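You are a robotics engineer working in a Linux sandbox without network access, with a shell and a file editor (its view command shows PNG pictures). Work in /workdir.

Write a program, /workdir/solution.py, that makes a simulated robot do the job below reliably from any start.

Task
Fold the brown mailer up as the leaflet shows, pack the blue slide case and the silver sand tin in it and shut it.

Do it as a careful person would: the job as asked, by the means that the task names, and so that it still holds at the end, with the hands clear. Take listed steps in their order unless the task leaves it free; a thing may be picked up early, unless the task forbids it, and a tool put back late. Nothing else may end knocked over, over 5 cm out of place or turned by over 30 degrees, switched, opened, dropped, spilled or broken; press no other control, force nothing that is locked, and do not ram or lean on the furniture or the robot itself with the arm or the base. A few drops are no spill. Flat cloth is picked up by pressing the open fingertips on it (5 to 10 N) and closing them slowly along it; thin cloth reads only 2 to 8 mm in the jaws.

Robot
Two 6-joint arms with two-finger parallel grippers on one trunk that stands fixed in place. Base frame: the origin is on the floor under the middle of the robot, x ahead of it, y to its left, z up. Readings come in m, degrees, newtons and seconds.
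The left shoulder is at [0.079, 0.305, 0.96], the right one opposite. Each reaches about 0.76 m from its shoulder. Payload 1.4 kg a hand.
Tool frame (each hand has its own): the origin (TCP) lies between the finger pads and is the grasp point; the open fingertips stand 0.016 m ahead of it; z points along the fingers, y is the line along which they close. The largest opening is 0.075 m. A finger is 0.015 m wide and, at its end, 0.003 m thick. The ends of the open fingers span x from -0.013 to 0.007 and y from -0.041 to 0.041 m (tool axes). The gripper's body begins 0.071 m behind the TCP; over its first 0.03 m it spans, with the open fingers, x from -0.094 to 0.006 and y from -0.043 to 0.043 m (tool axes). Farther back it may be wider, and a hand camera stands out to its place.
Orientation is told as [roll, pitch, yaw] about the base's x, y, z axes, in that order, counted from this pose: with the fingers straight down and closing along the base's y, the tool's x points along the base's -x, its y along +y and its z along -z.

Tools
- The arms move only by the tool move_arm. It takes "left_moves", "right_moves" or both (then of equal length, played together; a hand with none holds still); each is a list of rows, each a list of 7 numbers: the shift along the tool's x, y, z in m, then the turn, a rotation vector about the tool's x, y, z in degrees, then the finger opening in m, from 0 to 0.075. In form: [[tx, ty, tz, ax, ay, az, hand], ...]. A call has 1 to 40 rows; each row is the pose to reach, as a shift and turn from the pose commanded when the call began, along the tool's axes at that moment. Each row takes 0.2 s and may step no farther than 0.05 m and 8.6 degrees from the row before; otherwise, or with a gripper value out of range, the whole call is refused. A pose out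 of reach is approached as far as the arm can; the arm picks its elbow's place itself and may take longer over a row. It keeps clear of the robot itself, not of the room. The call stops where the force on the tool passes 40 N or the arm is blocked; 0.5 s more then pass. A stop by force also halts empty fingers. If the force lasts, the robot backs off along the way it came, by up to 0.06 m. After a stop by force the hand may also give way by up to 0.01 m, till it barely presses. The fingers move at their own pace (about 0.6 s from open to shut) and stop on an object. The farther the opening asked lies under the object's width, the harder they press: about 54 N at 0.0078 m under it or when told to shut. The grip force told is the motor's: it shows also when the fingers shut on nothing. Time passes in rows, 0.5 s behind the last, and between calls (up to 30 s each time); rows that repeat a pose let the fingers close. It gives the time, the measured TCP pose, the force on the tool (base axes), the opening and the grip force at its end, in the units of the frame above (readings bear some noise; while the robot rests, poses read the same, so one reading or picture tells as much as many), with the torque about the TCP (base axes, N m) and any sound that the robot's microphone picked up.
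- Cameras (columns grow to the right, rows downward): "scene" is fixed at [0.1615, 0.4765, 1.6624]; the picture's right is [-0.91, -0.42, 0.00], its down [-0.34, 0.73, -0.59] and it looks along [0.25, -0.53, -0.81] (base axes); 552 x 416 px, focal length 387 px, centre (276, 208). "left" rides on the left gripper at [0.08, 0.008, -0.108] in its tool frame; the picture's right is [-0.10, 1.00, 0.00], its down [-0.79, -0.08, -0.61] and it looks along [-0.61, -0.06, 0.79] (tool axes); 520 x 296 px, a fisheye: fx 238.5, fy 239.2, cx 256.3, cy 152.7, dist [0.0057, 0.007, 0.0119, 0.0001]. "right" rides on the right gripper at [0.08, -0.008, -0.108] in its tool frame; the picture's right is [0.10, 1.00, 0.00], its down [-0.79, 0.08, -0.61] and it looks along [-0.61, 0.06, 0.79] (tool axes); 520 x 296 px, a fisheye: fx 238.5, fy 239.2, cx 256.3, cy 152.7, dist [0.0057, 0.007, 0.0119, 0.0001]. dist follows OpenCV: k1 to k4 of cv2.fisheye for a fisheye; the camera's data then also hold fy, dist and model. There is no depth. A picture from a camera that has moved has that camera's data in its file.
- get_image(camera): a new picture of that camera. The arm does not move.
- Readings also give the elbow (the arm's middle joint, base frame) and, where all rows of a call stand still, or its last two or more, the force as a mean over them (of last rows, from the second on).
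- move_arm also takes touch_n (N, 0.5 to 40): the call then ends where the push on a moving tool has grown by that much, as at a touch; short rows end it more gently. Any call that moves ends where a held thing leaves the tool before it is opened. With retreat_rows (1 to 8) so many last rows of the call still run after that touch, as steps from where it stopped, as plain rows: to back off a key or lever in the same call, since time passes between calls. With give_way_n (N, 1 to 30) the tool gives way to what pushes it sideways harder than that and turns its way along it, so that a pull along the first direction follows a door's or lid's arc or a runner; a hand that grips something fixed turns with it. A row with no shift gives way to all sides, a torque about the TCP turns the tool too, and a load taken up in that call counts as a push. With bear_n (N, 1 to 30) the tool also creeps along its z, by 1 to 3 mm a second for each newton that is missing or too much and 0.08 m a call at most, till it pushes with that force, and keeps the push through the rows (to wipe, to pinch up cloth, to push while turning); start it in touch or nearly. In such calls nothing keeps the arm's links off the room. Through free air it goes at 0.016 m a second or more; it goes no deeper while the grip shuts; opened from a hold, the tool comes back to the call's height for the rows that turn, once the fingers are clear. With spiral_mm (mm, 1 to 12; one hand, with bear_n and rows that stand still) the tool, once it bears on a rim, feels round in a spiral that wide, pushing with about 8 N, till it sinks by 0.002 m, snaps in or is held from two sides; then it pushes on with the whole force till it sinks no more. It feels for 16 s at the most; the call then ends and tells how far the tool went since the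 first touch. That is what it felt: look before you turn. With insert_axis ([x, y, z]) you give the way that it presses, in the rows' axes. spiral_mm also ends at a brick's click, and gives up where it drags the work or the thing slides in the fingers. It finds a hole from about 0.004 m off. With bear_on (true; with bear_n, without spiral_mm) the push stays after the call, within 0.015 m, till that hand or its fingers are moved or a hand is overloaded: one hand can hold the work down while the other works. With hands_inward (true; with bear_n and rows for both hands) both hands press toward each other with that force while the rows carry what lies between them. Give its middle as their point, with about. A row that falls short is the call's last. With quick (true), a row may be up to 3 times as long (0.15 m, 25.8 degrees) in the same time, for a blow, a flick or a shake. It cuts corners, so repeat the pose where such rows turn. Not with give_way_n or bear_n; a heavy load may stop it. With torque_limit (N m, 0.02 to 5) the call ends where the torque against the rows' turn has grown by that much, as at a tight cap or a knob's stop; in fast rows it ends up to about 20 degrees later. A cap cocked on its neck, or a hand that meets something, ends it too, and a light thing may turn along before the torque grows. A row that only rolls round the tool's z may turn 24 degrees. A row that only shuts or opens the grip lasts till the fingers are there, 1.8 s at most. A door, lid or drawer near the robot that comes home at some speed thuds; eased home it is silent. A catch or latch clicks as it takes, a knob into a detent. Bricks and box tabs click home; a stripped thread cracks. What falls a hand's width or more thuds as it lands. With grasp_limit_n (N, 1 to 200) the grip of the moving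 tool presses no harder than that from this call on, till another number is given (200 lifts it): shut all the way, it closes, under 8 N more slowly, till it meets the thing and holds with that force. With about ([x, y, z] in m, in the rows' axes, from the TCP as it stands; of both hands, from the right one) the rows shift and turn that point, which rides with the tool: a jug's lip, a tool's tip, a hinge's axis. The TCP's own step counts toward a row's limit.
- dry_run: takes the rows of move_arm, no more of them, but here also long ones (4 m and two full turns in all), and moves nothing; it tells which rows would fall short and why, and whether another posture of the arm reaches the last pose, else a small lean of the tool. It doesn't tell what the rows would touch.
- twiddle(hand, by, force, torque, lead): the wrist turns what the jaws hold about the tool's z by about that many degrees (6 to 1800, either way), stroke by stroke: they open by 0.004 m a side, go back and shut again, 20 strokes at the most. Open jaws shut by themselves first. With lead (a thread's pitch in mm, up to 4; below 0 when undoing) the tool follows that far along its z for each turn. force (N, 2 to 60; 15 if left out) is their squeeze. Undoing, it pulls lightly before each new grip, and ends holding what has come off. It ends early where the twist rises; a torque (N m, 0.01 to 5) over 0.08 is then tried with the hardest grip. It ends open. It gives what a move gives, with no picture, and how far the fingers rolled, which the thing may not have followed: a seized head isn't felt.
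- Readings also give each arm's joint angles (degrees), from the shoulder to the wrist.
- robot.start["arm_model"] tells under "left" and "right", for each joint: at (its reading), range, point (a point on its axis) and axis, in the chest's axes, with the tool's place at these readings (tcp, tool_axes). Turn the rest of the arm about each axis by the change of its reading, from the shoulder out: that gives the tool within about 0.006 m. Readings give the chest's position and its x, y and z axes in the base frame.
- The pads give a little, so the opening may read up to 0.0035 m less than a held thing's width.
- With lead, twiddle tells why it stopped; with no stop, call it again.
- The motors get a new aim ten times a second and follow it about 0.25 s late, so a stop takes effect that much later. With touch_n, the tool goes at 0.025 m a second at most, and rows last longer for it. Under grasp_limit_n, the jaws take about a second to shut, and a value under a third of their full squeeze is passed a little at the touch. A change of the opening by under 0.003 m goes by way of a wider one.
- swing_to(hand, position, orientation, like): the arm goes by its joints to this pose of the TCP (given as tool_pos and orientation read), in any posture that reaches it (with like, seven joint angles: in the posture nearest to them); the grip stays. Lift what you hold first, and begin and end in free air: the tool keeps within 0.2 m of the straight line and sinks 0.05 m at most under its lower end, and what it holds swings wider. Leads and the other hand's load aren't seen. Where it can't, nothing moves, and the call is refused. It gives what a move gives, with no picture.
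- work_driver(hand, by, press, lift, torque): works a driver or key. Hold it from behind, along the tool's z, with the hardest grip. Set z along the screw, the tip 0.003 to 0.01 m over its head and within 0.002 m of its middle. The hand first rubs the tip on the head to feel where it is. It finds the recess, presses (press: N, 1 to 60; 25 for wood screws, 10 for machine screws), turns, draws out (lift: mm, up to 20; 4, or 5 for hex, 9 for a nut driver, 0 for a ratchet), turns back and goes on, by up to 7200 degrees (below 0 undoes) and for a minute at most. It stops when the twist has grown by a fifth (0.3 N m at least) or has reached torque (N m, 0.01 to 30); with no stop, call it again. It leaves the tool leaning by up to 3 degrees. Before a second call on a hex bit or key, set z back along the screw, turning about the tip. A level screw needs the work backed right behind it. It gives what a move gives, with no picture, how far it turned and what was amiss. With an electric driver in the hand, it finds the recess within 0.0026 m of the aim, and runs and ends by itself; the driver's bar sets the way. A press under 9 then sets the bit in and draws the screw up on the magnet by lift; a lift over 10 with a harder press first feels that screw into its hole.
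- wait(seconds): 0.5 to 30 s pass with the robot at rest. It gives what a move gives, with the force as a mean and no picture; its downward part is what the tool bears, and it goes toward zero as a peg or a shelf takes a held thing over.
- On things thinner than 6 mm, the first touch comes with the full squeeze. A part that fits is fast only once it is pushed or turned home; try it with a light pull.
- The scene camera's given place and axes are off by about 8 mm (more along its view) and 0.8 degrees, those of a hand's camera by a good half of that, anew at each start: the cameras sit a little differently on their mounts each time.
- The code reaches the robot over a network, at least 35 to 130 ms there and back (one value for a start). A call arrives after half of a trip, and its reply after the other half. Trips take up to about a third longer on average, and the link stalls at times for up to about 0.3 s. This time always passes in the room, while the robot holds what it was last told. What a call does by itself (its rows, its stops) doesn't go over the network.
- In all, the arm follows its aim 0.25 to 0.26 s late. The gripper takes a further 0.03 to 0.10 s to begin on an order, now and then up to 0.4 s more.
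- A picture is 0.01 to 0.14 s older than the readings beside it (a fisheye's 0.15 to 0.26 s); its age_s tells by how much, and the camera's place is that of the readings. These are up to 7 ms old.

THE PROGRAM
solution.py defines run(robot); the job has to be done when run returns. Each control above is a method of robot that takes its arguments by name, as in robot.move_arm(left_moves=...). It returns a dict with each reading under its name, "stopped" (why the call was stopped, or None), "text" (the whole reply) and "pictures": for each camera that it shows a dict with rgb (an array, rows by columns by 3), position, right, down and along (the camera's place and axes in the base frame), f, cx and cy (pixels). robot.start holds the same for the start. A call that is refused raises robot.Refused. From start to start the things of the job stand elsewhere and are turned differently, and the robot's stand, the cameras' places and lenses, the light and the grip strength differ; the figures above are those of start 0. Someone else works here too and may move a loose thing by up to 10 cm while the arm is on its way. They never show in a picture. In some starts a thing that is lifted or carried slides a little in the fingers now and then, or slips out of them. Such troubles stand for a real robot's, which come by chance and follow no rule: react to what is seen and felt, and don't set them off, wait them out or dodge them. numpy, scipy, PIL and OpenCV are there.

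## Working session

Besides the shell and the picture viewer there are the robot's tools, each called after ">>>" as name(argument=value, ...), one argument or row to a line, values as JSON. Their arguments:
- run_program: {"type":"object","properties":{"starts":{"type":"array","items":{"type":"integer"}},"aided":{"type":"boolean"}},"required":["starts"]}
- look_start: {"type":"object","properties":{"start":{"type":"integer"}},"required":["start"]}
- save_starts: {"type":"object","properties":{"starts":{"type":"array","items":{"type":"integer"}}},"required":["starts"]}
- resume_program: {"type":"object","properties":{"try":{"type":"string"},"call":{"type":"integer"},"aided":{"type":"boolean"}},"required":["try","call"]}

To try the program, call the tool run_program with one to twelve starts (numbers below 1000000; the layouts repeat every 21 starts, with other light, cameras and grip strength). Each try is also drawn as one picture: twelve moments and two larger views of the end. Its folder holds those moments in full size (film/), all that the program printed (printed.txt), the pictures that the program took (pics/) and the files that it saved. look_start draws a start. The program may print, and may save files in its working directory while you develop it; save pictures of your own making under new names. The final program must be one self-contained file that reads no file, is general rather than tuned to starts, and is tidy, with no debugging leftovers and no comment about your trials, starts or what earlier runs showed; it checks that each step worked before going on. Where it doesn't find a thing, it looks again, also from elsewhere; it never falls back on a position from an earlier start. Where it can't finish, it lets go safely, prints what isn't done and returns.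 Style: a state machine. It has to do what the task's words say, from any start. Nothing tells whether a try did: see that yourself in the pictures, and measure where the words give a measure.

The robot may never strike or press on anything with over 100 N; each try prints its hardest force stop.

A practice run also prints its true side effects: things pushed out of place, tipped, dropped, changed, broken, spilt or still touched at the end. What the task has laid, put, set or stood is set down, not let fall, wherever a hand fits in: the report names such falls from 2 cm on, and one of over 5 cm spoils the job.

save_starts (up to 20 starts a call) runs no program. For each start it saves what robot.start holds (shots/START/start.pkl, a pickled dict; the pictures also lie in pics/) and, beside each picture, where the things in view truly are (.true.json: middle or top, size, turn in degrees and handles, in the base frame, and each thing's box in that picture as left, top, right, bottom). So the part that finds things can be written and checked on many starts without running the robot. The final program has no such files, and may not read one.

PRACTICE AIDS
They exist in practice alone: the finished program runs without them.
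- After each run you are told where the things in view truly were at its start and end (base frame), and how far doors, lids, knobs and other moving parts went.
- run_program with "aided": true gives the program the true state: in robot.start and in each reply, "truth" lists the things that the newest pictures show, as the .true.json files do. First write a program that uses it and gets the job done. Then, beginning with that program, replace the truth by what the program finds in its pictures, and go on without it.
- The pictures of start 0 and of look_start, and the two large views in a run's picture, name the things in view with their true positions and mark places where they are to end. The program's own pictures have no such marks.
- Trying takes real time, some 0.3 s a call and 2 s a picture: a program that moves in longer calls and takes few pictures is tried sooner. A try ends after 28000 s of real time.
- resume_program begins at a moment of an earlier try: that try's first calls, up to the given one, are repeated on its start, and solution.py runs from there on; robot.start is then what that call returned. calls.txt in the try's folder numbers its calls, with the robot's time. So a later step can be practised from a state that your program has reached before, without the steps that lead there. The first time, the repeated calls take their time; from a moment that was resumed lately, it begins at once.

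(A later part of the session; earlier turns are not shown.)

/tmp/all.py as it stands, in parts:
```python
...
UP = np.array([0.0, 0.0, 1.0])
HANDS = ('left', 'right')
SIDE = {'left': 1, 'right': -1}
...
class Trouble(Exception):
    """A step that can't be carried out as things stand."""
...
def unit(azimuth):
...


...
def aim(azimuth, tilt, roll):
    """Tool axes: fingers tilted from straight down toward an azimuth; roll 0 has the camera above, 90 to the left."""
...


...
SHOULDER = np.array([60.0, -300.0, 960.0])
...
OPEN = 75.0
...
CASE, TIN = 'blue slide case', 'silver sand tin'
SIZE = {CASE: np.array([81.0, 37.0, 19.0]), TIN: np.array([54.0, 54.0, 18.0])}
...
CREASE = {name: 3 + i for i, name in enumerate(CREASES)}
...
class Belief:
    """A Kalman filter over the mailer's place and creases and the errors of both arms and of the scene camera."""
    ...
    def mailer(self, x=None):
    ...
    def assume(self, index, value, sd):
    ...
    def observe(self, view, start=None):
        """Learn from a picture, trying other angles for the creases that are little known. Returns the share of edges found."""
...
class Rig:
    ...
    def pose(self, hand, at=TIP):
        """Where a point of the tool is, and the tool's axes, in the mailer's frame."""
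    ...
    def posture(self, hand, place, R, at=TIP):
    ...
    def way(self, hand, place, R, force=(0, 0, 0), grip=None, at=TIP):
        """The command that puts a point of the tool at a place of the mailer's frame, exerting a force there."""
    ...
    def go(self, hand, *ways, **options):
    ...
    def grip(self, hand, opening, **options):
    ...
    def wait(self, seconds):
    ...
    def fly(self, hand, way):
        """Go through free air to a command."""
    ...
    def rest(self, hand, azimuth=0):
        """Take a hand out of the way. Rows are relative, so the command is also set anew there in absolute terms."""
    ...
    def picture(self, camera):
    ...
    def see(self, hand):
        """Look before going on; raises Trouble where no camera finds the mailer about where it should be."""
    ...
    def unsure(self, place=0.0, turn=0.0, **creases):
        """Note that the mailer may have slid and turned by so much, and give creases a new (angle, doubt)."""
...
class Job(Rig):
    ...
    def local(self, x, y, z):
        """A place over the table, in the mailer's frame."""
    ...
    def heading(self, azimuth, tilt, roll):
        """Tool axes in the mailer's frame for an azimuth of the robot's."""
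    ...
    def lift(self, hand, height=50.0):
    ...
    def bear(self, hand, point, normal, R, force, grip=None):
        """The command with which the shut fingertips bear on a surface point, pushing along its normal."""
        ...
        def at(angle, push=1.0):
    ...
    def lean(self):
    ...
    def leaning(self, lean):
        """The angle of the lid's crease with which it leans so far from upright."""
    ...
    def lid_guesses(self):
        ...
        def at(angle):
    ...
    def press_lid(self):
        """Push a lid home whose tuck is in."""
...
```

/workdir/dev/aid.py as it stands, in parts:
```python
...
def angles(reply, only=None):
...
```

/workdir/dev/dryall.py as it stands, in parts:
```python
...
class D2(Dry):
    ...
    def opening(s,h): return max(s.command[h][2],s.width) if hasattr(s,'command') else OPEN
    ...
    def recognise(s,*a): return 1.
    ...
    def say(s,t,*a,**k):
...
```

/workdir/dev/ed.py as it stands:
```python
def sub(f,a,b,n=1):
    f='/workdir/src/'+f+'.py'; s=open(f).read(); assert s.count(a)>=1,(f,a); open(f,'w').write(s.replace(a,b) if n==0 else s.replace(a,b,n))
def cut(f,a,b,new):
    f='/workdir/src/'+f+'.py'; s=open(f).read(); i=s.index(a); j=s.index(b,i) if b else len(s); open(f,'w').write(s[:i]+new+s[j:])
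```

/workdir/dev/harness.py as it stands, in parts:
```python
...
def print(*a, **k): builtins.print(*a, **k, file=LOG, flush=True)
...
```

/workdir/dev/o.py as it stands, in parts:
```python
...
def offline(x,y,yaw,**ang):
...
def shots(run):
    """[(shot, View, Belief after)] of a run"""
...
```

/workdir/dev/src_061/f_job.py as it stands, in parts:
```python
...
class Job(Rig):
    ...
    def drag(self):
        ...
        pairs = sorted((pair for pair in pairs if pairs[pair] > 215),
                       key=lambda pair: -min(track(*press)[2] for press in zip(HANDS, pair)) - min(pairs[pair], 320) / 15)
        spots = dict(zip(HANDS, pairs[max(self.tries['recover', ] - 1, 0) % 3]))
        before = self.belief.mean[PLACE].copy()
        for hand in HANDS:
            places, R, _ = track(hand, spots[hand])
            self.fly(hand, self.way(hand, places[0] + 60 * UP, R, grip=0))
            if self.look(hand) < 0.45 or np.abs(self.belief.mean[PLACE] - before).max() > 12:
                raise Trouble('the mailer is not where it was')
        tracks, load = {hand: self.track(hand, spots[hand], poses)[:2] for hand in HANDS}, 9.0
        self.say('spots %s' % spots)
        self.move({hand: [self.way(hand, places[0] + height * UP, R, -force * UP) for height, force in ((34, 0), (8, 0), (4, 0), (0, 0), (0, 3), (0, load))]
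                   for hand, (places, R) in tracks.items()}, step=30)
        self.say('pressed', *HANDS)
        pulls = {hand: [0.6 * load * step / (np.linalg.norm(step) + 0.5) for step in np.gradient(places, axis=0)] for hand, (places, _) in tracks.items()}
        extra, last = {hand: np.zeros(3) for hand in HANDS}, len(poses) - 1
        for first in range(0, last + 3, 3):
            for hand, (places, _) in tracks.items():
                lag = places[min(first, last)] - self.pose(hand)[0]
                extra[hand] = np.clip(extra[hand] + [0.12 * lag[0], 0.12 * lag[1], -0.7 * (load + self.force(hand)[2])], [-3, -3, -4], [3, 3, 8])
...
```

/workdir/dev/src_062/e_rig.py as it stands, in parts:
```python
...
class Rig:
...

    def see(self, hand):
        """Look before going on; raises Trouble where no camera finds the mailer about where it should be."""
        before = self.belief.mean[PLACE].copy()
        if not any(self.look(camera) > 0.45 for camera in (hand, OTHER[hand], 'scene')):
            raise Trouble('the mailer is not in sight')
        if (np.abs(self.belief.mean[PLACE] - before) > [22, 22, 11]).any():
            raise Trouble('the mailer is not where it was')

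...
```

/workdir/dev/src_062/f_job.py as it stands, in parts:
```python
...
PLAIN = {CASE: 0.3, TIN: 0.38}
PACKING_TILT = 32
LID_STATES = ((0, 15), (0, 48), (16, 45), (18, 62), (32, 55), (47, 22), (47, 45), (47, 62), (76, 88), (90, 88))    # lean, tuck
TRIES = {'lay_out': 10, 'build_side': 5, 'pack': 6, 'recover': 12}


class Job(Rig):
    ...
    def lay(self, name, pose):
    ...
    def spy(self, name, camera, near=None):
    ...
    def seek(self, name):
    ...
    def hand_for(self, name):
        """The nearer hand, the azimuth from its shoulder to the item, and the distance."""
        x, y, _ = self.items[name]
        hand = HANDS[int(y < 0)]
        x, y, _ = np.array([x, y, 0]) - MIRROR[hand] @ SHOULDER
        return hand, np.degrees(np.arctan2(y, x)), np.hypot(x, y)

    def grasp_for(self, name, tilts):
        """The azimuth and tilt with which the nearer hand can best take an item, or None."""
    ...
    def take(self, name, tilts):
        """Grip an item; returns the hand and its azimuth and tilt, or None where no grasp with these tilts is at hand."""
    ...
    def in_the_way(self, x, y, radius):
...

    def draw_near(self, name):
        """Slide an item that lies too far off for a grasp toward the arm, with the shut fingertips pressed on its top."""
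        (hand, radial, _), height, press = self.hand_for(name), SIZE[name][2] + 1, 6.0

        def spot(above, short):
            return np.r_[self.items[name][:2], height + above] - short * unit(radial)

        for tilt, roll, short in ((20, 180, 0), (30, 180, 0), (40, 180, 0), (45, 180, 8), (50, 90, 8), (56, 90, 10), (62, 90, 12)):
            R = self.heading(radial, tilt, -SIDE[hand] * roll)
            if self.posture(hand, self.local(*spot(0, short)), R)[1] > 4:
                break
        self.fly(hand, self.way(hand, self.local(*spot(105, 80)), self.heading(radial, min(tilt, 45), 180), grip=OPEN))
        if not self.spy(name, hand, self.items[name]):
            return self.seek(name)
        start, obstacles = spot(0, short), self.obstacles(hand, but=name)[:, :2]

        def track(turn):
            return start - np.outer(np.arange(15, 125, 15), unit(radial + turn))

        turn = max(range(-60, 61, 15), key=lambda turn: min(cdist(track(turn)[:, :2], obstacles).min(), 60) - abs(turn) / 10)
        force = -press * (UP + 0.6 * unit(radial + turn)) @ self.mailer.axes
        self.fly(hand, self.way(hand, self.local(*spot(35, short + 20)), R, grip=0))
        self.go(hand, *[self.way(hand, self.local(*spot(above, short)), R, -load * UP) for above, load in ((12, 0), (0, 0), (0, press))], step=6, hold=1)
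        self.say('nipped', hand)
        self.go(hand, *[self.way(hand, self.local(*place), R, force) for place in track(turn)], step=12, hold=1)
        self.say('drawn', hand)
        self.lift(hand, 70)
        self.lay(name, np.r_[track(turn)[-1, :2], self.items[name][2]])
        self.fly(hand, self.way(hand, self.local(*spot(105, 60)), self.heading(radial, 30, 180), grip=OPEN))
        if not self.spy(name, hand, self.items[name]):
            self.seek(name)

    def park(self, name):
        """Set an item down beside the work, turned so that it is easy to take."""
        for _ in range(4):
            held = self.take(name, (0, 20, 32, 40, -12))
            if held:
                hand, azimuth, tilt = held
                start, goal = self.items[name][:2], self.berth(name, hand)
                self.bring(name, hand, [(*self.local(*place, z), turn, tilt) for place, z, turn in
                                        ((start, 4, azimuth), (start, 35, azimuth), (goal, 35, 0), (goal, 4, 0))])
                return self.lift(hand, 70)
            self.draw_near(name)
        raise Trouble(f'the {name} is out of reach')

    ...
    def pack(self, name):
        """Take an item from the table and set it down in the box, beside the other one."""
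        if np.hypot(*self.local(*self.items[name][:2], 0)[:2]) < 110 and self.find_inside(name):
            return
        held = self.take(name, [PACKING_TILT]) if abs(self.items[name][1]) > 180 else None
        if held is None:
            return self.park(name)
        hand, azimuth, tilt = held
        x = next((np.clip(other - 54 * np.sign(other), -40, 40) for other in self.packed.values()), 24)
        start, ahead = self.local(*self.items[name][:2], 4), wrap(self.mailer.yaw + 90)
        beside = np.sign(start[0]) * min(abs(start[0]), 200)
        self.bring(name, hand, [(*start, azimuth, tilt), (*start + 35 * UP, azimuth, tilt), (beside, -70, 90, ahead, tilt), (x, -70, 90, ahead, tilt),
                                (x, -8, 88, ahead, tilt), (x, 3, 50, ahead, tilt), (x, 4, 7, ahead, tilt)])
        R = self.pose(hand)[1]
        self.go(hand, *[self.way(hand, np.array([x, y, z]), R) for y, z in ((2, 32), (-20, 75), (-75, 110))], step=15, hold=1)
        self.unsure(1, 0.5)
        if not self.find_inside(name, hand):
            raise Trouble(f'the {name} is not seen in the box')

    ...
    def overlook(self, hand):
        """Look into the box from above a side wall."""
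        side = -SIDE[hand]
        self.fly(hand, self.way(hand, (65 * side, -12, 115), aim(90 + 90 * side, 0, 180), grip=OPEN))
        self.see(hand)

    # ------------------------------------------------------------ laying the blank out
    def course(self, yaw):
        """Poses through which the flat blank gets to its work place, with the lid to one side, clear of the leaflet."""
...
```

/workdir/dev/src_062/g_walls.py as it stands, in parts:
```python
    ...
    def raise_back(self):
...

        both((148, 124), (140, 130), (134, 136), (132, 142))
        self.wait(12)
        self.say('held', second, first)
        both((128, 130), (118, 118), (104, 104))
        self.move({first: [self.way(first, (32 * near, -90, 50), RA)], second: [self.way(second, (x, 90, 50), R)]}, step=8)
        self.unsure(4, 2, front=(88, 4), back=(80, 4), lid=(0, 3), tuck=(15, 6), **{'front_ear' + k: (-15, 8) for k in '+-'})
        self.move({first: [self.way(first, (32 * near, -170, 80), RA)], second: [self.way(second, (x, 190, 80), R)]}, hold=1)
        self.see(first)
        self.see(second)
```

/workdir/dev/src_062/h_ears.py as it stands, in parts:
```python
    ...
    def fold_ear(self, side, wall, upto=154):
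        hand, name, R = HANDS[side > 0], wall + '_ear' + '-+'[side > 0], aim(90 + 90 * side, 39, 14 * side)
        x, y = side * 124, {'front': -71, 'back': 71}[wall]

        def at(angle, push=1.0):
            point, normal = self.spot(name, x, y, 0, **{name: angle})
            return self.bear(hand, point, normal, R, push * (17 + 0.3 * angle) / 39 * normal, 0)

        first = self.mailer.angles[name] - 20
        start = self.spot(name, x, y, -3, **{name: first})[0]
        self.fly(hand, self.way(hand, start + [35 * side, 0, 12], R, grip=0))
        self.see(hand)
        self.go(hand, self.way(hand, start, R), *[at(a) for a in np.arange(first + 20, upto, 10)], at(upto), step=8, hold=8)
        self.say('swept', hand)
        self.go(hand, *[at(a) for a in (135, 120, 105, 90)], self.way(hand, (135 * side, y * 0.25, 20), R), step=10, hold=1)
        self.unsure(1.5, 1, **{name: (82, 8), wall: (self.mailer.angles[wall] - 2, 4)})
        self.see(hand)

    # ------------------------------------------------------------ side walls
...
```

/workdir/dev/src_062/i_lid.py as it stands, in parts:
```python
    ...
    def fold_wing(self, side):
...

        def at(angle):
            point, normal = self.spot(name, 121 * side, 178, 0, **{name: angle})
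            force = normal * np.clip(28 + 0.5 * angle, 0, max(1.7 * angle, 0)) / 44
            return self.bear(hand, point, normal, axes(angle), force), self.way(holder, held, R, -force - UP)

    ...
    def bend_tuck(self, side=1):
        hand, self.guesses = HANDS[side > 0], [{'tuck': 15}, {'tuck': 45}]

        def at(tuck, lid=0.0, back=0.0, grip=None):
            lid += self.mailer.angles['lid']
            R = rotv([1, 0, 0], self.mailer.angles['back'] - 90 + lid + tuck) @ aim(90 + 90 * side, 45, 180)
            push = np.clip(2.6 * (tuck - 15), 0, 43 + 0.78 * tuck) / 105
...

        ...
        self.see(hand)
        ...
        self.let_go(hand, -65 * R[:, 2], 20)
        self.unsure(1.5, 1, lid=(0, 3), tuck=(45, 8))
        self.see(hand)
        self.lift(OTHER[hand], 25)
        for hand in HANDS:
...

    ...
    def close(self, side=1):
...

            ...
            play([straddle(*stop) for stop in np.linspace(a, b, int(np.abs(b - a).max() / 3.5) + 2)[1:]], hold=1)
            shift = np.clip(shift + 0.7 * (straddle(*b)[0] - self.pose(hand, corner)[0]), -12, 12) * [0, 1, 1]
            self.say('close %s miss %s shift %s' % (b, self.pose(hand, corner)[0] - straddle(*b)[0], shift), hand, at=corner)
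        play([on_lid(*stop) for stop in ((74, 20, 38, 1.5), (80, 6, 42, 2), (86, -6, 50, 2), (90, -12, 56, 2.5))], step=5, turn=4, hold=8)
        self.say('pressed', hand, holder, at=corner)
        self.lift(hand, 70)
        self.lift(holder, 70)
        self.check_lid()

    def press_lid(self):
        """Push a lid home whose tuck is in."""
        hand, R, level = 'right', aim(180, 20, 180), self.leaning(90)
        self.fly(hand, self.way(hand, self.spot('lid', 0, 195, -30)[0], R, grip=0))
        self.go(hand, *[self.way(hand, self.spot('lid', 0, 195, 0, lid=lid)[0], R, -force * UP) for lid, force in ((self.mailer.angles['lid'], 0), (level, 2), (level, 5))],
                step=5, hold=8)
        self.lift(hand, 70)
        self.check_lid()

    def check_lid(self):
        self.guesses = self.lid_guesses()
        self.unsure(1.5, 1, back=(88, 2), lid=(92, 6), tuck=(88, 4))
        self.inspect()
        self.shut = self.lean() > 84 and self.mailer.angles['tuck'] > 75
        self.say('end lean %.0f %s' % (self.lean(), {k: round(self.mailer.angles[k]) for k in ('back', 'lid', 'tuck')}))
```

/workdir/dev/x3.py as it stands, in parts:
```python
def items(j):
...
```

```bash
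cd /workdir; head -32 runs/062_start17/log.txt | cut -c1-200; sed -n '/CHECKPOINT.*pack_silver/,/^360 /p' runs/062_start17/log.txt | cut -c1-200 | head -40; grep -n "^268\|^269\|^26[4-7]" runs/062_start17/calls.txt | cut -c1-300
```

```text
9 look left 0.94 box err 1 17 0.5 
11 look left 0.79 box err 4 17 0.6 
13 look left 0.89 box err 5 17 0.6 
15 look left 0.89 box err 4 17 0.6 
17 look left 0.88 box err 5 17 0.6 
22 look right 0.93 box err 3 13 0.4 
24 look right 0.94 box err 3 12 0.4 
26 look right 0.90 box err 3 12 0.4 
28 look right 0.90 box err 3 12 0.4 
30 look right 0.90 box err 3 12 0.4 
CHECKPOINT 33lay_out call 33 t=69 cpu=5 wall=88
35 look left 0.92 box err 3 12 0.4 
37 look left 0.90 box err 3 12 0.4 
39 took L[-194.8  148.7    3.6] F[-0.1  0.1  0.3] w36.5 | box err 3 12 0.4 
40 carried L[-514.9   74.9   19.7] F[ 0.   0.1 -0.5] w36.5 | box err 3 12 0.4 
44 down L[-515.5   75.2    3.1] F[-0.   0.3 -2.2] w36.5 | box err 3 12 0.4 
50 look left 0.89 box err 3 12 0.4 
52 look right 0.90 box err 3 11 0.4 
52 spots {'left': (-112, 82), 'right': (190, 0)} | box err 3 11 0.4 
53 pressed L[-110.9   82.9    2.5] F[-0.1  0.1 -8.5] w0.0 R[190.1   0.6   3.1] F[ 0.  -0.1 -9.2] w0.0 | box err 3 11 0.4 
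54 drag [4.7, -4.7, 15.7] [-8.2, -2.5, 13.2] L[-133.1   68.6    1.1] F[-4.2 -2.9 -7.7] w0.0 R[177.1  50.    3.5] F[-1.5  4.3 -9.9] w0.0 | box err 9 4 -7.6 
55 drag [6.3, -6.5, 16.0] [-6.7, -3.1, 12.4] L[-147.    55.1    0.9] F[-4.  -3.7 -8.2] w0.0 R[159.1  92.2   3.2] F[-2.1  4.1 -8.6] w0.0 | box err 15 -2 -16.6 
56 drag [7.8, -5.4, 18.5] [-8.9, -4.3, 13.2] L[-157.3   39.7    0.8] F[-3.9 -4.5 -8.5] w0.0 R[134.5 131.2   3.2] F[-2.7  4.1 -8.8] w0.0 | box err 21 -9 -24.6 
57 drag [8.9, -4.0, 18.9] [-10.3, -4.1, 15.0] L[-165.7   22.5    0.7] F[-3.2 -5.2 -8.6] w0.0 R[102.3 171.1   3. ] F[-3.   4.2 -8.6] w0.0 | box err 27 -18 -34.6 
58 drag [6.2, -3.2, 18.8] [-5.7, -3.3, 13.3] L[-166.2   22.2    0.7] F[-3.8 -5.6 -9. ] w0.0 R[101.7 172.1   3.2] F[-2.9  4.5 -8.9] w0.0 | box err 28 -18 -35.6 
58 dragged L[-108.4   80.6    0.7] F[-6.6 -1.4 -9. ] w0.0 R[187.9   0.6   3.2] F[ 1.1  5.3 -8.9] w0.0 | box err 12 18 8.7 
61 look left 0.90 box err 8 5 0.4 
62 look right 0.98 box err 8 6 0.5 
CHECKPOINT 62lay_out call 62 t=113 cpu=6 wall=161
64 look left 0.87 box err 8 6 0.5 
66 look right 0.91 box err 8 6 0.5 
66 spots {'left': (-106, 174), 'right': (112, -82)} | box err 8 6 0.5 
CHECKPOINT 261pack_silversandtin call 261 t=524 cpu=17 wall=875
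263 look right 0.00 box err 2 11 0.3 
265 look right 0.00 box err 2 11 0.3 
267 took R[ 436.9 -103.     4.4] F[ 0.8  0.5 -2.1] w53.0 | box err 2 11 0.3 
   SOUND 268 ["right hand out of reach, approached as far as the arm can: row 5 (row 5: the arm would meet the robot's body; short by 0.013 m and"]
269 TROUBLE the robot stopped: out of reach, approached as far as the arm can: row 5 (row 5: the arm would meet the robot's body; short by 0.013 m and 3.0 degrees) | box err 2 11 0.3 
pack: the robot stopped: out of reach, approached as far as the arm can: row 5 (row 5: the arm would meet the robot's body; short by 0.013 m and 3.0 degrees)
CHECKPOINT 281pack_silversandtin call 281 t=575 cpu=19 wall=913
283 look right 0.00 box err 2 12 0.3 
285 look right 0.00 box err 2 12 0.3 
287 took R[ 432.1 -108.2    4.6] F[ 3.   2.  -9.3] w52.8 | box err 2 12 0.3 
   SOUND 288 ["right hand out of reach, approached as far as the arm can: row 5 (row 5: the arm would meet the robot's body; short by 0.024 m and"]
289 TROUBLE the robot stopped: out of reach, approached as far as the arm can: row 5 (row 5: the arm would meet the robot's body; short by 0.024 m and 6.0 degrees) | box err 2 12 0.3 
pack: the robot stopped: out of reach, approached as far as the arm can: row 5 (row 5: the arm would meet the robot's body; short by 0.024 m and 6.0 degrees)
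CHECKPOINT 301pack_silversandtin call 301 t=628 cpu=21 wall=955
303 look right 0.00 box err 1 12 0.5 
305 look right 0.00 box err 1 12 0.5 
307 took R[ 433.9 -109.1    3.9] F[-0.5 -0.4  1.6] w52.9 | box err 1 12 0.5 
   SOUND 308 ["right hand out of reach, approached as far as the arm can: row 4 (row 4: the arm would meet the robot's body; short by 0.006 m and"]
   SOUND 309 ["right hand out of reach, approached as far as the arm can: row 1 (row 1: the arm would meet the robot's body; short by 0.014 m and"]
   SOUND 310 ["right hand out of reach, approached as far as the arm can: row 1 (row 1: the arm would meet the robot's body; short by 0.004 m and"]
311 TROUBLE the robot stopped: out of reach, approached as far as the arm can: row 1 (row 1: the arm would meet the robot's body; short by 0.014 m and 4.0 degrees) | box err 1 12 0.5 
pack: the robot stopped: out of reach, approached as far as the arm can: row 1 (row 1: the arm would meet the robot's body; short by 0.014 m and 4.0 degrees)
CHECKPOINT 323pack_silversandtin call 323 t=678 cpu=22 wall=999
325 look right 0.00 box err 2 12 0.4 
327 look right 0.00 box err 2 12 0.4 
329 took R[ 429.4 -112.2    3.4] F[-1.8 -0.9  5.3] w53.3 | box err 2 12 0.4 
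   SOUND 330 ["right hand out of reach, approached as far as the arm can: row 4 (row 4: the arm would meet the robot's body; short by 0.021 m and"]
331 TROUBLE the robot stopped: out of reach, approached as far as the arm can: row 4 (row 4: the arm would meet the robot's body; short by 0.021 m and 6.0 degrees) | box err 2 12 0.4 
pack: the robot stopped: out of reach, approached as far as the arm can: row 4 (row 4: the arm would meet the robot's body; short by 0.021 m and 6.0 degrees)
CHECKPOINT 343pack_silversandtin call 343 t=727 cpu=24 wall=1040
345 look right 0.00 box err 1 12 0.4 
347 look right 0.00 box err 1 12 0.4 
350 took R[ 428.8 -113.3    3. ] F[ 0.3  0.2 -0.6] w53.0 | box err 1 12 0.4 
351 carried R[24.6  3.7 27.9] F[-0.  -0.4  0.8] w53.0 | box err 1 12 0.4 
354 down R[24.1  5.1  5.6] F[-0.2  0.2 -0.5] w53.0 | box err 1 12 0.4 
358 look right 0.81 box err 2 12 0.2 
358 inside 0.58 [25.9  2.8  0. ] | box err 2 12 0.2 
CHECKPOINT 360pack_blueslidecase call 360 t=760 cpu=25 wall=1073
362 look left 0.83 box err 2 11 0.3 
264:264 529.8 s move_arm
265:265 529.8 s get_image
266:266 531.3 s move_arm
267:267 533.1 s move_arm
268:268 534.7 s move_arm
269:269 537.3 s move_arm
```

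```bash
cd /workdir; cat > /tmp/r.py <<'EOF'
exec(open('/workdir/dev/o.py').read())
S=shots('062_start8'); b=S[25][2]
j=offline(459,57,-83)
for name,bel in (('nominal',j.belief),('start8',b)):
  j.belief=bel; j.mailer=bel.mailer(); az=18
  for t,h in ((40,6),(46,7),(48,9),(50,11),(52,13),(54,15),(56,16),(60,16),(65,16)):
    R=j.heading(az,t,180); out=[]
    for m in (4,1,0):
        r=max(r for r in range(600,780) if j.posture('right',j.local(*(SHOULDER+r*unit(az))[:2],h),R)[1]>m); out.append(r)
    q=j.posture('right',j.local(*(SHOULDER+out[0]*unit(az))[:2],h),R)[0]
    print(name,t,h,out,q,'cam',round(h+112*np.cos(np.radians(t))-95*np.sin(np.radians(t))),'lens',round(h+124*np.cos(np.radians(t))-79*np.sin(np.radians(t))))
EOF
python3 /tmp/r.py; grep -n "nipped R" -B4 -A6 runs/061_start8/log.txt | cut -c1-170 | head -40; python3 - <<'EOF'
import json
d=json.load(open('/workdir/shots/8/pics/000_scene.true.json'))
for t in d['things']:
    if 'tin' in t['name'] or 'case' in t['name']: print(t)
EOF
```

```text
nominal 40 6 [663, 664, 665] [18.  82.4 26.8 30.8 90.  -0. ] cam 31 lens 50
nominal 46 7 [686, 687, 688] [18.  84.  26.7 23.3 90.   0. ] cam 16 lens 36
nominal 48 9 [693, 694, 695] [18.  84.1 27.1 20.7 90.  -0. ] cam 13 lens 33
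nominal 50 11 [700, 701, 702] [18.  84.6 27.1 18.3 90.  -0. ] cam 10 lens 30
nominal 52 13 [707, 708, 709] [18.  85.2 26.7 16.1 90.   0. ] cam 7 lens 27
nominal 54 15 [713, 715, 715] [18.  85.2 27.6 13.1 90.  -0. ] cam 4 lens 24
nominal 56 16 [720, 721, 721] [18.  86.6 26.1 11.3 90.   0. ] cam 0 lens 20
nominal 60 16 [731, 732, 733] [18.  87.8 26.8  5.5 90.  -0. ] cam -10 lens 10
nominal 65 16 [743, 744, 745] [18.  89.6 27.1 -1.7 90.  -0. ] cam -23 lens -3
start8 40 6 [667, 668, 668] [19.3 81.8 27.2 30.1 93.6  4.6] cam 31 lens 50
start8 46 7 [690, 691, 691] [19.3 83.4 27.1 22.6 93.7  4.5] cam 16 lens 36
start8 48 9 [697, 698, 698] [19.3 83.5 27.6 20.  93.7  4.5] cam 13 lens 33
start8 50 11 [704, 705, 705] [19.3 83.9 27.6 17.6 93.8  4.5] cam 10 lens 30
start8 52 13 [711, 712, 712] [19.3 84.6 27.1 15.4 93.8  4.5] cam 7 lens 27
start8 54 15 [718, 718, 718] [19.3 85.5 26.1 13.5 93.8  4.5] cam 4 lens 24
start8 56 16 [724, 725, 725] [19.3 85.9 26.6 10.6 93.8  4.5] cam 0 lens 20
start8 60 16 [735, 736, 736] [19.3 87.  27.4  4.7 93.9  4.5] cam -10 lens 10
start8 65 16 [748, 748, 748] [19.3 89.7 26.  -1.5 94.   4.5] cam -23 lens -3
18-46 took L[-216.   143.7    3.5] F[ 0.3 -0.2 -1.1] w36.5 | box err -2 3 -0.1 
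19-47 carried L[-341.5   19.1   19.8] F[ 0.  -0.1 -0.3] w36.5 | box err -2 3 -0.1 
20-49 down L[-341.8   19.2    2.8] F[ 0.1 -0.  -0.8] w36.5 | box err -2 3 -0.1 
21-54 look right 0.99 box err -2 3 -0.1 
22:57 nipped R[171.7 249.2  11.2] F[-0.1  0.5 -0.7] w0.0 | box err -2 3 -0.1 
23-58 drawn R[225.2 139.2   6.9] F[ 0.5 -2.2  2.4] w0.0 | box err -2 3 -0.1 
24-62 look right 0.93 box err -2 3 -0.1 
25-64 look right 0.83 box err -2 4 -0.1 
26-65 TROUBLE the right arm does not reach [167. 269.  12.] | box err -2 4 -0.1 
27-lay_out: the right arm does not reach [167. 269.  12.]
28-CHECKPOINT 77lay_out call 77 t=173 cpu=11 wall=218
{'name': 'blue slide case', 'centre': [0.689, 0.284, 0.749], 'size': [0.081, 0.037, 0.019], 'yaw': 109.0, 'tilt': 0, 'foot_top_z': [0.74, 0.759], 'box': [301, 124, 336, 154]}
{'name': 'silver sand tin', 'centre': [0.735, -0.081, 0.749], 'size': [0.054, 0.054, 0.018], 'yaw': 153.0, 'tilt': 0, 'foot_top_z': [0.74, 0.758], 'box': [417, 233, 442, 256]}
```

```bash
cd /workdir; python3 - <<'EOF'
import pickle,glob
for d in sorted(glob.glob('runs/062_start*')):
    S=pickle.load(open(d+'/shots.pkl','rb'))
    print(d[9:],[(s['n'],*[s['ang'].get(k) for k in ('back','lid','tuck')]) for s in S if s['ang'].get('lid',0)>60][::2])
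EOF
grep -n "wait\|hold=8\|hold=10" src/*.py | cut -c1-140; ls runs | tail -3; ls runs/062_start15; grep -h "held\b" runs/0[345]*/log.txt | head -5 | cut -c1-200
```

```text
start1 [(357, 85.2, 94.1, 84.8)]
start11 [(345, 91.2, 90.8, 88.9), (358, 91.2, 91.3, 88.3)]
start12 [(331, 87.8, 92.5, 86.8), (344, 87.8, 94.7, 84.5)]
start15 [(355, 90.9, 77.5, 97.0), (368, 90.9, 81.6, 95.0), (381, 90.9, 83.0, 94.2)]
start16 [(340, 89.5, 92.9, 86.5), (353, 89.5, 93.0, 86.5), (366, 89.6, 93.0, 86.5), (379, 89.6, 93.0, 86.5)]
start17 [(452, 88.4, 94.0, 85.3), (465, 88.4, 94.1, 85.2), (478, 88.4, 94.1, 85.2)]
start19 [(335, 86.8, 92.9, 86.2)]
start2 [(358, 88.4, 90.7, 88.5)]
start4 [(341, 87.8, 93.5, 85.8)]
start5 [(332, 89.7, 92.8, 86.7), (345, 89.7, 92.8, 86.6), (358, 89.7, 92.8, 86.6), (371, 89.7, 92.8, 86.6)]
start7 [(396, 88.2, 94.3, 85.0), (409, 88.2, 94.3, 85.0)]
start8 []
src/e_rig.py:129:    def wait(self, seconds):
src/e_rig.py:130:        self.reading = self.robot.wait(seconds=seconds)
src/g_walls.py:145:        self.wait(12)
src/h_ears.py:86:        self.go(hand, self.way(hand, start, R), *[at(a) for a in np.arange(first + 20, upto, 10)], at(upto), step=8, hold=8
src/i_lid.py:45:        sweep([upto], hold=8)
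src/i_lid.py:112:        self.go(hand, *[at(a, radius, 1.0 * (a < angle - 10)) for a in np.linspace(first, last, 14)], step=15, hold=10)
src/i_lid.py:159:        play([on_lid(*stop) for stop in ((74, 20, 38, 1.5), (80, 6, 42, 2), (86, -6, 50, 2), (90, -12, 56, 2.5))], step=5, 
src/i_lid.py:170:                step=5, hold=8)
062_start5
062_start7
062_start8
calls.txt
ck_107raise_walls.pkl
ck_145turn_box.pkl
ck_157build_side_1.pkl
ck_203build_side_-1.pkl
ck_246pack_silversandtin.pkl
ck_261pack_blueslidecase.pkl
ck_276fold_wing_1.pkl
ck_294fold_wing_-1.pkl
ck_312bend_tuck.pkl
ck_330close.pkl
ck_33lay_out.pkl
ck_361press_lid.pkl
ck_374press_lid.pkl
ck_387done.pkl
ck_63lay_out.pkl
ck_77lay_out.pkl
ck_92scoop_tuck.pkl
ck_work.pkl
film
film.png
log.txt
pics
printed.txt
shots.pkl
solution.py
115 held R[15.4 18.9 32.8] F[ 0.3 -2.4 -4.7] w0.2 L[ 31.8 -25.3  33.1] F[-0.3 -0.4 -0.1] w0.0 | box err 1 2 0.3 front=137 back=138 lid=-2 fe-=-15 be-=-5 fe+=-15 be+=-5
    held = self.take(name, (0, 20, 32, 40))
129 held R[15.5 18.  33.4] F[-0.1 -2.1 -4.2] w0.0 L[ 33.3 -25.6  34.3] F[-0.1 -0.9  0.2] w0.0 | box err -2 4 0.7 front=138 back=137 lid=-2 fe-=-25 be-=-4 fe+=-25 be+=-4
   SOUND 186 ['stopped in row 1 (right hand): the held thing left the tool; the commanded pose is now the measured one']
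   SOUND 35 ['stopped in row 11 (left hand): the held thing left the tool; the commanded pose is now the measured one']
```

```bash
cd /workdir; cat > /tmp/t.py <<'EOF'
exec(open('/workdir/dev/o.py').read())
for k in eval(sys.argv[1]):
    S=shots('062_start%d'%k); out=[]
    for s,v,_ in S:
        b=Belief(); b.__dict__.update(s['prior'])
        for n in ('front_ear+','front_ear-','back_ear+','back_ear-'):
            i=CREASE[n]
            if b.mean[i]==82 and b.cov[i,i]==64:
                res=[]
                for a in (82,40,-10,-35):
                    t=copy.deepcopy(b); t.assume(i,a,8); sh=t.observe(v); res.append('%.0f:%.0f'%(t.mean[i],t.score-b.score))
                out.append('%s true %.0f: %s'%(n[0]+n[-1],s['ang'][n],' '.join(res)))
    print(k,' | '.join(out),flush=True)
EOF
(python3 /tmp/t.py '(12,1,2,4,5,7)' > /tmp/o1 & python3 /tmp/t.py '(11,15,16,17,19)' > /tmp/o2; wait); cat /tmp/o1 /tmp/o2
```

```text
12 b+ true 84: 83:59 40:39 -10:34 -35:38 | f+ true -34: 82:51 41:56 -10:58 -34:77 | b- true 76: 82:0 40:0 -10:0 -35:0 | f- true -34: 82:57 41:66 -10:70 -35:90
1 b+ true 85: 83:54 40:35 -10:32 -35:35 | f+ true 87: 86:70 40:56 -10:40 -35:40 | b- true 79: 77:55 43:37 -10:29 -35:31 | f- true 86: 83:64 40:54 -10:33 -35:34
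2 b+ true 84: 83:75 42:49 -10:43 -35:46 | f+ true 88: 86:76 40:63 -10:43 -35:45 | b- true 70: 82:0 40:0 -10:0 -35:0 | f- true 85: 81:74 39:65 -10:44 -35:46
4 b+ true 85: 84:86 41:53 -10:53 -35:56 | f+ true 87: 85:84 40:70 -10:51 -35:49 | b- true 80: 79:69 39:51 -10:49 -35:42 | f- true 86: 83:70 40:61 -10:40 -35:40
5 b+ true 85: 84:79 41:50 -10:47 -35:50 | f+ true 87: 85:80 40:67 -10:50 -35:50 | b- true 78: 77:55 41:36 -10:28 -35:30 | f- true 86: 83:68 40:58 -10:37 -35:37
7 b+ true 83: 83:90 41:63 -10:60 -35:65 | f+ true 88: 86:78 40:65 -10:49 -35:49 | b- true 79: 77:70 40:48 -10:37 -35:40 | f- true 87: 84:74 40:66 -10:44 -35:44
11 b+ true 84: 83:82 40:55 -10:50 -35:53 | f+ true 86: 84:78 39:66 -10:47 -35:47 | b- true 79: 79:79 42:63 -10:54 -35:42 | f- true 86: 84:86 41:75 -10:54 -35:55
15 b+ true 85: 83:77 40:51 -10:47 -35:52 | f+ true 86: 86:87 40:77 -10:54 -35:59 | b- true 78: 82:0 40:0 -10:0 -35:0 | f- true 85: 83:79 40:66 -10:46 -35:50
16 b+ true 86: 84:65 40:48 -10:46 -35:47 | f+ true 86: 86:74 40:63 -10:41 -35:42 | b- true 80: 78:66 41:44 -10:36 -35:39 | f- true 87: 84:76 40:63 -10:40 -35:42
17 b+ true 85: 83:75 41:55 -10:52 -35:55 | f+ true 87: 85:76 40:65 -10:45 -35:44 | b- true 79: 77:54 38:39 -10:31 -35:32 | f- true 88: 85:70 40:63 -10:39 -35:40
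19 b+ true 85: 83:71 40:55 -10:47 -35:50 | f+ true 87: 85:72 40:62 -10:39 -35:39 | b- true 80: 78:65 41:47 -10:35 -35:38 | f- true 85: 83:72 40:63 -10:40 -35:41
```

```bash
cd /workdir; cat > /tmp/t.py <<'EOF'
exec(open('/workdir/dev/o.py').read())
T=[('wing+',95,8,[{'wing+':a} for a in (95,50,0)]),('wing-',95,8,[{'wing-':a} for a in (95,50,0)]),('tuck',45,8,[{'tuck':45},{'tuck':15}]),
   ('back',80,4,[{'front':f,'back':b} for f,b in ((85,80),(85,55),(85,25),(85,0),(55,80),(16,80))])]
for k in eval(sys.argv[1]):
    S=shots('062_start%d'%k); out=[]
    for s,v,post in S:
        b=Belief(); b.__dict__.update(s['prior'])
        for n,m,sd,G in T:
            i=CREASE[n]
            if b.mean[i]==m and b.cov[i,i]==sd*sd:
                res=[]
                for g in G:
                    t=copy.deepcopy(post)
                    for nn,a in g.items(): t.assume(CREASE[nn],a,8)
                    sh=t.observe(v); res.append('/'.join('%.0f'%t.mean[CREASE[nn]] for nn in g)+':%.0f'%(t.score-post.score))
                out.append('%s %s: %s'%(n,'/'.join('%.0f'%s['ang'][nn] for nn in g),' '.join(res)))
    print(k,' | '.join(out),flush=True)
EOF
(python3 /tmp/t.py '(12,1,2,4,5,7)' > /tmp/o1 & python3 /tmp/t.py '(11,15,16,17,19)' > /tmp/o2; wait); cat /tmp/o1 /tmp/o2
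```

```text
12 back 94/79: 87/80:138 87/79:135 85/25:0 85/0:4 55/80:104 16/80:71 | wing+ 95: 93:89 50:80 0:61 | wing- 92: 95:79 50:82 0:60 | tuck 45: 45:116 15:94
1 back 92/79: 87/79:143 87/78:140 85/25:0 85/0:9 55/79:114 32/79:111 | wing+ 95: 91:101 51:97 -2:81 | wing- 94: 91:127 51:122 0:97 | tuck 45: 44:153 15:129
2 back 89/80: 84/80:122 85/79:115 85/25:0 85/0:0 55/80:79 16/80:65 | wing+ 95: 94:66 50:57 0:35 | wing- 92: 95:97 50:97 0:76 | tuck 45: 47:123 15:98
4 back 90/80: 86/81:160 86/80:155 85/25:8 85/0:22 55/81:125 16/81:78 | wing+ 94: 91:139 50:130 0:108 | wing- 95: 91:137 51:133 0:104 | tuck 45: 43:167 15:125
5 back 92/80: 86/80:142 86/79:135 85/25:0 85/0:8 55/80:106 16/80:69 | wing+ 94: 91:128 50:124 0:97 | wing- 94: 92:139 51:131 0:106 | tuck 45: 44:136 15:114
7 back 90/79: 85/80:131 85/78:124 85/25:0 85/0:0 55/80:100 16/80:80 | wing+ 93: 92:138 50:129 0:106 | wing- 93: 92:148 49:139 -2:119 | tuck 45: 44:158 15:136
Traceback (most recent call last):
  File "/tmp/t.py", line 1, in <module>
    exec(open('/workdir/dev/o.py').read())
    ~~~~^^^^^^^^^^^^^^^^^^^^^^^^^^^^^^^^^^
  File "<string>", line 4, in <module>
NameError: name 'np' is not defined
```

```bash
cd /workdir; sed -i "s#^open('/tmp/all.py','w').write(\(.*\)); exec(compile(open('/tmp/all.py').read(),'/tmp/all.py','exec'))#_src=\1; open('/tmp/all.py','w').write(_src); exec(compile(_src,'/tmp/all.py','exec'))#" dev/o.py; sed -n 2p dev/o.py
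cat > /tmp/t.py <<'EOF'
exec(open('/workdir/dev/o.py').read())
T=[('wing+',95,8,[{'wing+':a} for a in (95,70,45,0)]),('wing-',95,8,[{'wing-':a} for a in (95,70,45,0)])]
for k in eval(sys.argv[1]):
    S=shots('062_start%d'%k); out=[]
    for (s,v,_),(s2,v2,post) in zip(S,S[1:]):
        b=Belief(); b.__dict__.update(s['prior'])
        for n,m,sd,G in T:
            i=CREASE[n]
            if b.mean[i]==m and b.cov[i,i]==sd*sd:
                res=[]
                for g in G:
                    t=copy.deepcopy(post)
                    for nn,a in g.items(): t.assume(CREASE[nn],a,8)
                    t.observe(v); s1=t.score; t.observe(v2); res.append('/'.join('%.0f'%t.mean[CREASE[nn]] for nn in g)+':%.0f+%.0f'%(s1-post.score,t.score-s1))
                out.append('%s %s (%.0f): %s'%(n,'/'.join('%.0f'%s['ang'][nn] for nn in g),post.mean[i],' '.join(res)))
    print(k,' | '.join(out),flush=True)
EOF
(python3 /tmp/t.py '(12,1,2,4,5,7)' > /tmp/o1 & python3 /tmp/t.py '(11,15,16,17,19)' > /tmp/o2; wait); cat /tmp/o1 /tmp/o2
```

```text
_src=''.join(open(_f).read() for _f in sorted(glob.glob('/workdir/src/[a-y]_*.py'))); open('/tmp/all.py','w').write(_src); exec(compile(_src,'/tmp/all.py','exec'))
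12 wing+ 95 (91): 92:97+139 75:92+158 48:91+144 -0:69+133 | wing- 92 (93): 93:76+107 72:77+106 44:78+103 2:55+102
1 wing+ 95 (89): 89:101+211 75:95+215 46:92+196 0:77+186 | wing- 94 (90): 90:124+124 73:122+121 45:120+119 2:95+110
2 wing+ 95 (93): 93:69+81 75:63+98 41:66+83 0:36+74 | wing- 92 (96): 95:97+105 72:97+108 46:97+104 1:77+97
4 wing+ 94 (90): 90:137+167 75:133+184 46:130+163 3:106+158 | wing- 95 (91): 91:135+137 72:133+132 47:129+130 2:107+123
5 wing+ 94 (89): 90:128+179 73:124+188 40:124+170 0:96+165 | wing- 94 (91): 91:133+149 71:125+150 46:124+147 0:102+140
7 wing+ 93 (90): 90:132+182 73:129+188 39:133+175 3:102+173 | wing- 93 (90): 90:146+147 71:140+141 45:138+133 -0:115+129
11 wing+ 94 (89): 89:136+202 74:130+193 46:128+186 0:105+181 | wing- 94 (91): 91:151+132 71:147+125 45:145+119 4:122+119
15 wing+ 94 (89): 89:129+195 74:122+190 38:125+180 0:95+172 | wing- 91 (91): 91:135+131 70:133+124 46:130+117 1:106+117
16 wing+ 96 (90): 89:125+198 75:121+201 47:121+185 0:97+175 | wing- 94 (90): 91:141+130 71:139+121 46:136+122 3:111+115
17 wing+ 95 (90): 90:129+164 74:127+179 46:125+158 2:98+150 | wing- 94 (91): 90:136+138 74:130+144 47:127+135 0:109+126
19 wing+ 94 (91): 90:123+191 75:119+208 48:117+192 1:90+183 | wing- 94 (91): 90:132+112 73:127+110 46:124+106 2:99+103
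```

```bash
cd /workdir; cat > /tmp/e3.py <<'EOF'
exec(open('/workdir/dev/ed.py').read())
sub('e_rig', '''    def see(self, hand):
        """Look before going on; raises Trouble where no camera finds the mailer about where it should be."""
''', '''    def see(self, hand, guesses=()):
        """Look before going on, weighing any guesses; raises Trouble where no camera finds the mailer about where it should be."""
''')
sub('e_rig', """            raise Trouble('the mailer is not where it was')
""", """            raise Trouble('the mailer is not where it was')
        if guesses:
            self.recognise([self.view], guesses)
""")
# ears
sub('h_ears', """        first = self.mailer.angles[name] - 20
        start = self.spot(name, x, y, -3, **{name: first})[0]
        self.fly(hand, self.way(hand, start + [35 * side, 0, 12], R, grip=0))
        self.see(hand)
        self.go(hand, self.way(hand, start, R), *[at(a) for a in np.arange(first + 20, upto, 10)], at(upto), step=8, hold=8)
""", """        # The front ears stand bent outward, from when the front wall lay on them.
        first, lead = (min(self.mailer.angles[name] - 20, -48), (20, -22, 12)) if wall == 'front' else (self.mailer.angles[name] - 20, (35, 0, 12))
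        start = self.spot(name, x, y, -3, **{name: first})[0]
        self.fly(hand, self.way(hand, start + np.multiply(lead, [side, 1, 1]), R, grip=0))
        self.see(hand)
        self.go(hand, self.way(hand, start, R), *[at(a) for a in np.arange(first + 10, upto, 10)], at(upto), step=8, hold=8)
""")
sub('h_ears', """{name: (82, 8), wall: (self.mailer.angles[wall] - 2, 4)})
        self.see(hand)
""", """{name: (82, 8), wall: (self.mailer.angles[wall] - 2, 4)})
        self.see(hand, [{name: angle} for angle in (82, 40, -10, -35)])
""")
sub('h_ears', "return self.bear(hand, point, normal, R, push * (17 + 0.3 * angle) / 39 * normal, 0)", "return self.bear(hand, point, normal, R, max(17 + 0.3 * angle, 0) / 39 * normal, 0)")
sub('h_ears', "def at(angle, push=1.0):", "def at(angle):")
# walls, wings, tuck
sub('g_walls', """        self.see(first)
        self.see(second)
""", """        self.see(first, self.guesses)
        self.see(second)
""")
sub('i_lid', """        self.see(hand)
        self.see(holder)
        self.guesses = []
""", """        self.see(hand, [{name: 95}, {name: 0}])
        self.see(holder)
        self.guesses = []
""")
sub('i_lid', """tuck=(45, 8))
        self.see(hand)
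""", """tuck=(45, 8))
        self.see(hand, self.guesses)
""")
# closing
sub('i_lid', "- self.pose(hand, corner)[0]), -12, 12) * [0, 1, 1]", "- self.pose(hand, corner)[0]), [0, -10, -10], [0, 6, 10])")
sub('i_lid', """        self.say('pressed', hand, holder, at=corner)
        self.lift(hand, 70)
""", """        self.wait(8)
        self.say('pressed', hand, holder, at=corner)
        self.lift(hand, 70)
""")
cut('i_lid', "    def press_lid(self):", None, '''    def press_lid(self):
        """Push a lid home whose tuck is in, and hold it there while its crease takes a set."""
        hand, R, level = 'right', aim(180, 20, 180), self.leaning(90)
        self.fly(hand, self.way(hand, self.spot('lid', 0, 195, -30)[0], R, grip=0))
        self.go(hand, *[self.way(hand, self.spot('lid', 0, 195, 0, lid=lid)[0], R, -force * UP)
                        for lid, force in ((self.mailer.angles['lid'], 0), (level, 2), (level, 5))], step=5)
        self.wait(25)
        self.lift(hand, 70)
        self.check_lid()

    def check_lid(self):
        """Look at the lid from both sides, from where its edge stands against the table."""
        self.guesses, views = self.lid_guesses(), []
        self.unsure(1.5, 1, back=(88, 2), lid=(92, 6), tuck=(88, 4))
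        for hand in HANDS:
            self.rest(hand)
        for hand in HANDS:
            side = -SIDE[hand]
            self.fly(hand, self.way(hand, (145 * side, -15, 80), aim(90 + 90 * side, 35, 180), grip=OPEN))
            views.append(self.picture(hand))
            self.rest(hand)
        if self.recognise(views, self.guesses) < 0.5:
            raise Trouble('the lid is not in sight')
        self.shut = self.lean() > 87 - 1.5 * self.tries['press_lid', ] and self.mailer.angles['tuck'] > 75
        self.say('end lean %.0f %s' % (self.lean(), {k: (round(self.mailer.angles[k]), self.robot.ang.get(k)) for k in ('back', 'lid', 'tuck')}))

''')
# items
cut('f_job', "    def draw_near(self, name):", "    def park(self", '''    def draw_near(self, name):
        """Slide an item that lies too far off for a grasp toward the arm: the tin nipped by the fingertips, the case pressed on top."""
        (hand, radial, _), press = self.hand_for(name), 5.0 * (name == CASE)

        def spot(height, short):
            return np.r_[self.items[name][:2], height] - short * unit(radial)

        for tilt, height, short in DRAWING[name]:
            R = self.heading(radial, tilt, 180)
            if self.posture(hand, self.local(*spot(height, short)), R)[1] > 3:
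                break
        self.fly(hand, self.way(hand, self.local(*spot(125, 65)), R, grip=OPEN))
        if not self.spy(name, hand, self.items[name]):
            return self.seek(name)
        start, obstacles = spot(height, short), self.obstacles(hand, but=name)[:, :2]

        def track(turn):
            return start - np.outer(np.arange(15, 125, 15), unit(radial + turn))

        turn = max(range(-60, 61, 15), key=lambda turn: min(cdist(track(turn)[:, :2], obstacles).min(), 60) - abs(turn) / 10)
        force = -(press * UP + (0.5 + 0.5 * press) * unit(radial + turn)) @ self.mailer.axes
        self.go(hand, self.way(hand, self.local(*spot(height + 20, short + 15)), R, grip=0 if press else OPEN), step=15, hold=2)
        self.go(hand, self.way(hand, self.local(*start), R), self.way(hand, self.local(*start), R, -press * UP), step=5)
        self.grip(hand, 0, grasp_limit_n=12, loose=True)
        self.say('nipped', hand)
        if press or self.opening(hand) > 40:
            self.go(hand, *[self.way(hand, self.local(*place), R, force) for place in track(turn)], step=12, hold=1, loose=True)
            self.lay(name, np.r_[track(turn)[-1, :2], self.items[name][2]])
        self.say('drawn', hand)
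        self.grip(hand, 0 if press else OPEN, grasp_limit_n=200, loose=True)
        self.lift(hand, 70)
        self.grip(hand, OPEN)
        if not self.spy(name, hand, self.items[name]):
            self.seek(name)

''')
sub('f_job', "PACKING_TILT = 32\n", """PACKING_TILT = 32
# For drawing a far item near, by growing reach: the fingers' tilt, the height of their tips, and how far these stay short of its middle.
DRAWING = {CASE: ((20, 20, 0), (30, 20, 0), (40, 20, 0), (45, 20, 4), (48, 20, 10), (52, 20, 12)),
           TIN: ((46, 7, -4), (48, 8, -4), (50, 10, -4), (52, 12, -4), (54, 14, -4), (54, 14, 0), (55, 15, 3), (55, 15, 7), (55, 15, 11))}
""")
sub('f_job', """        x, y, _ = self.items[name]
        return abs(y) > 200 and not self.in_the_way(x, y, SIZE[name][0] / 2) and self.grasp_for(name, [PACKING_TILT]) is not None
""", """        x, y, _ = self.items[name]
        cramped = abs(y) < 200 or self.hand_for(name)[2] < 285
        return not cramped and not self.in_the_way(x, y, SIZE[name][0] / 2) and self.grasp_for(name, [PACKING_TILT]) is not None
""")
sub('f_job', """        held = self.take(name, [PACKING_TILT]) if abs(self.items[name][1]) > 180 else None
""", """        cramped = abs(self.items[name][1]) < 180 or self.hand_for(name)[2] < 275 or self.tries['pack', name] == 4
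        held = None if cramped else self.take(name, [PACKING_TILT])
""")
EOF
python3 /tmp/e3.py; grep -n "range(360, 520" src/f_job.py;  (python3 dev/dryall.py 'range(0,20,2)' '[2]' > /tmp/d0.txt 2>&1 &  python3 dev/dryall.py 'range(1,20,2)' '[2]' > /tmp/d1.txt 2>&1; wait); cut -c1-420 /tmp/d0.txt /tmp/d1.txt | sed 's/{[^}]*}//g'
```

```text
193:        places = itertools.product(range(360, 520, 20), SIDE[hand] * np.arange(340, 540, 20))
Traceback (most recent call last):
  File "/workdir/dev/dryall.py", line 43, in <module>
    for seed in eval(sys.argv[2]): one(k,seed*100+k if seed else 0,*sys.argv[3:])
                                   ~~~^^^^^^^^^^^^^^^^^^^^^^^^^^^^^^^^^^^^^^^^^^^
  File "/workdir/dev/dryall.py", line 36, in one
    else: getattr(j,f)(*map(eval,a))
          ~~~~~~~~~~~~^^^^^^^^^^^^^^
  File "/tmp/all.py", line 1846, in close
    self.check_lid()
    ~~~~~~~~~~~~~~^^
  File "/tmp/all.py", line 1872, in check_lid
    self.say('end lean %.0f %s' % (self.lean(), ))
                                                                                   ^^^^^^^^^^^^^^
AttributeError: 'FakeRobot' object has no attribute 'ang'
Traceback (most recent call last):
  File "/workdir/dev/dryall.py", line 43, in <module>
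    for seed in eval(sys.argv[2]): one(k,seed*100+k if seed else 0,*sys.argv[3:])
                                   ~~~^^^^^^^^^^^^^^^^^^^^^^^^^^^^^^^^^^^^^^^^^^^
  File "/workdir/dev/dryall.py", line 36, in one
    else: getattr(j,f)(*map(eval,a))
          ~~~~~~~~~~~~^^^^^^^^^^^^^^
  File "/tmp/all.py", line 1846, in close
    self.check_lid()
    ~~~~~~~~~~~~~~^^
  File "/tmp/all.py", line 1872, in check_lid
    self.say('end lean %.0f %s' % (self.lean(), ))
                                                                                   ^^^^^^^^^^^^^^
AttributeError: 'FakeRobot' object has no attribute 'ang'
```

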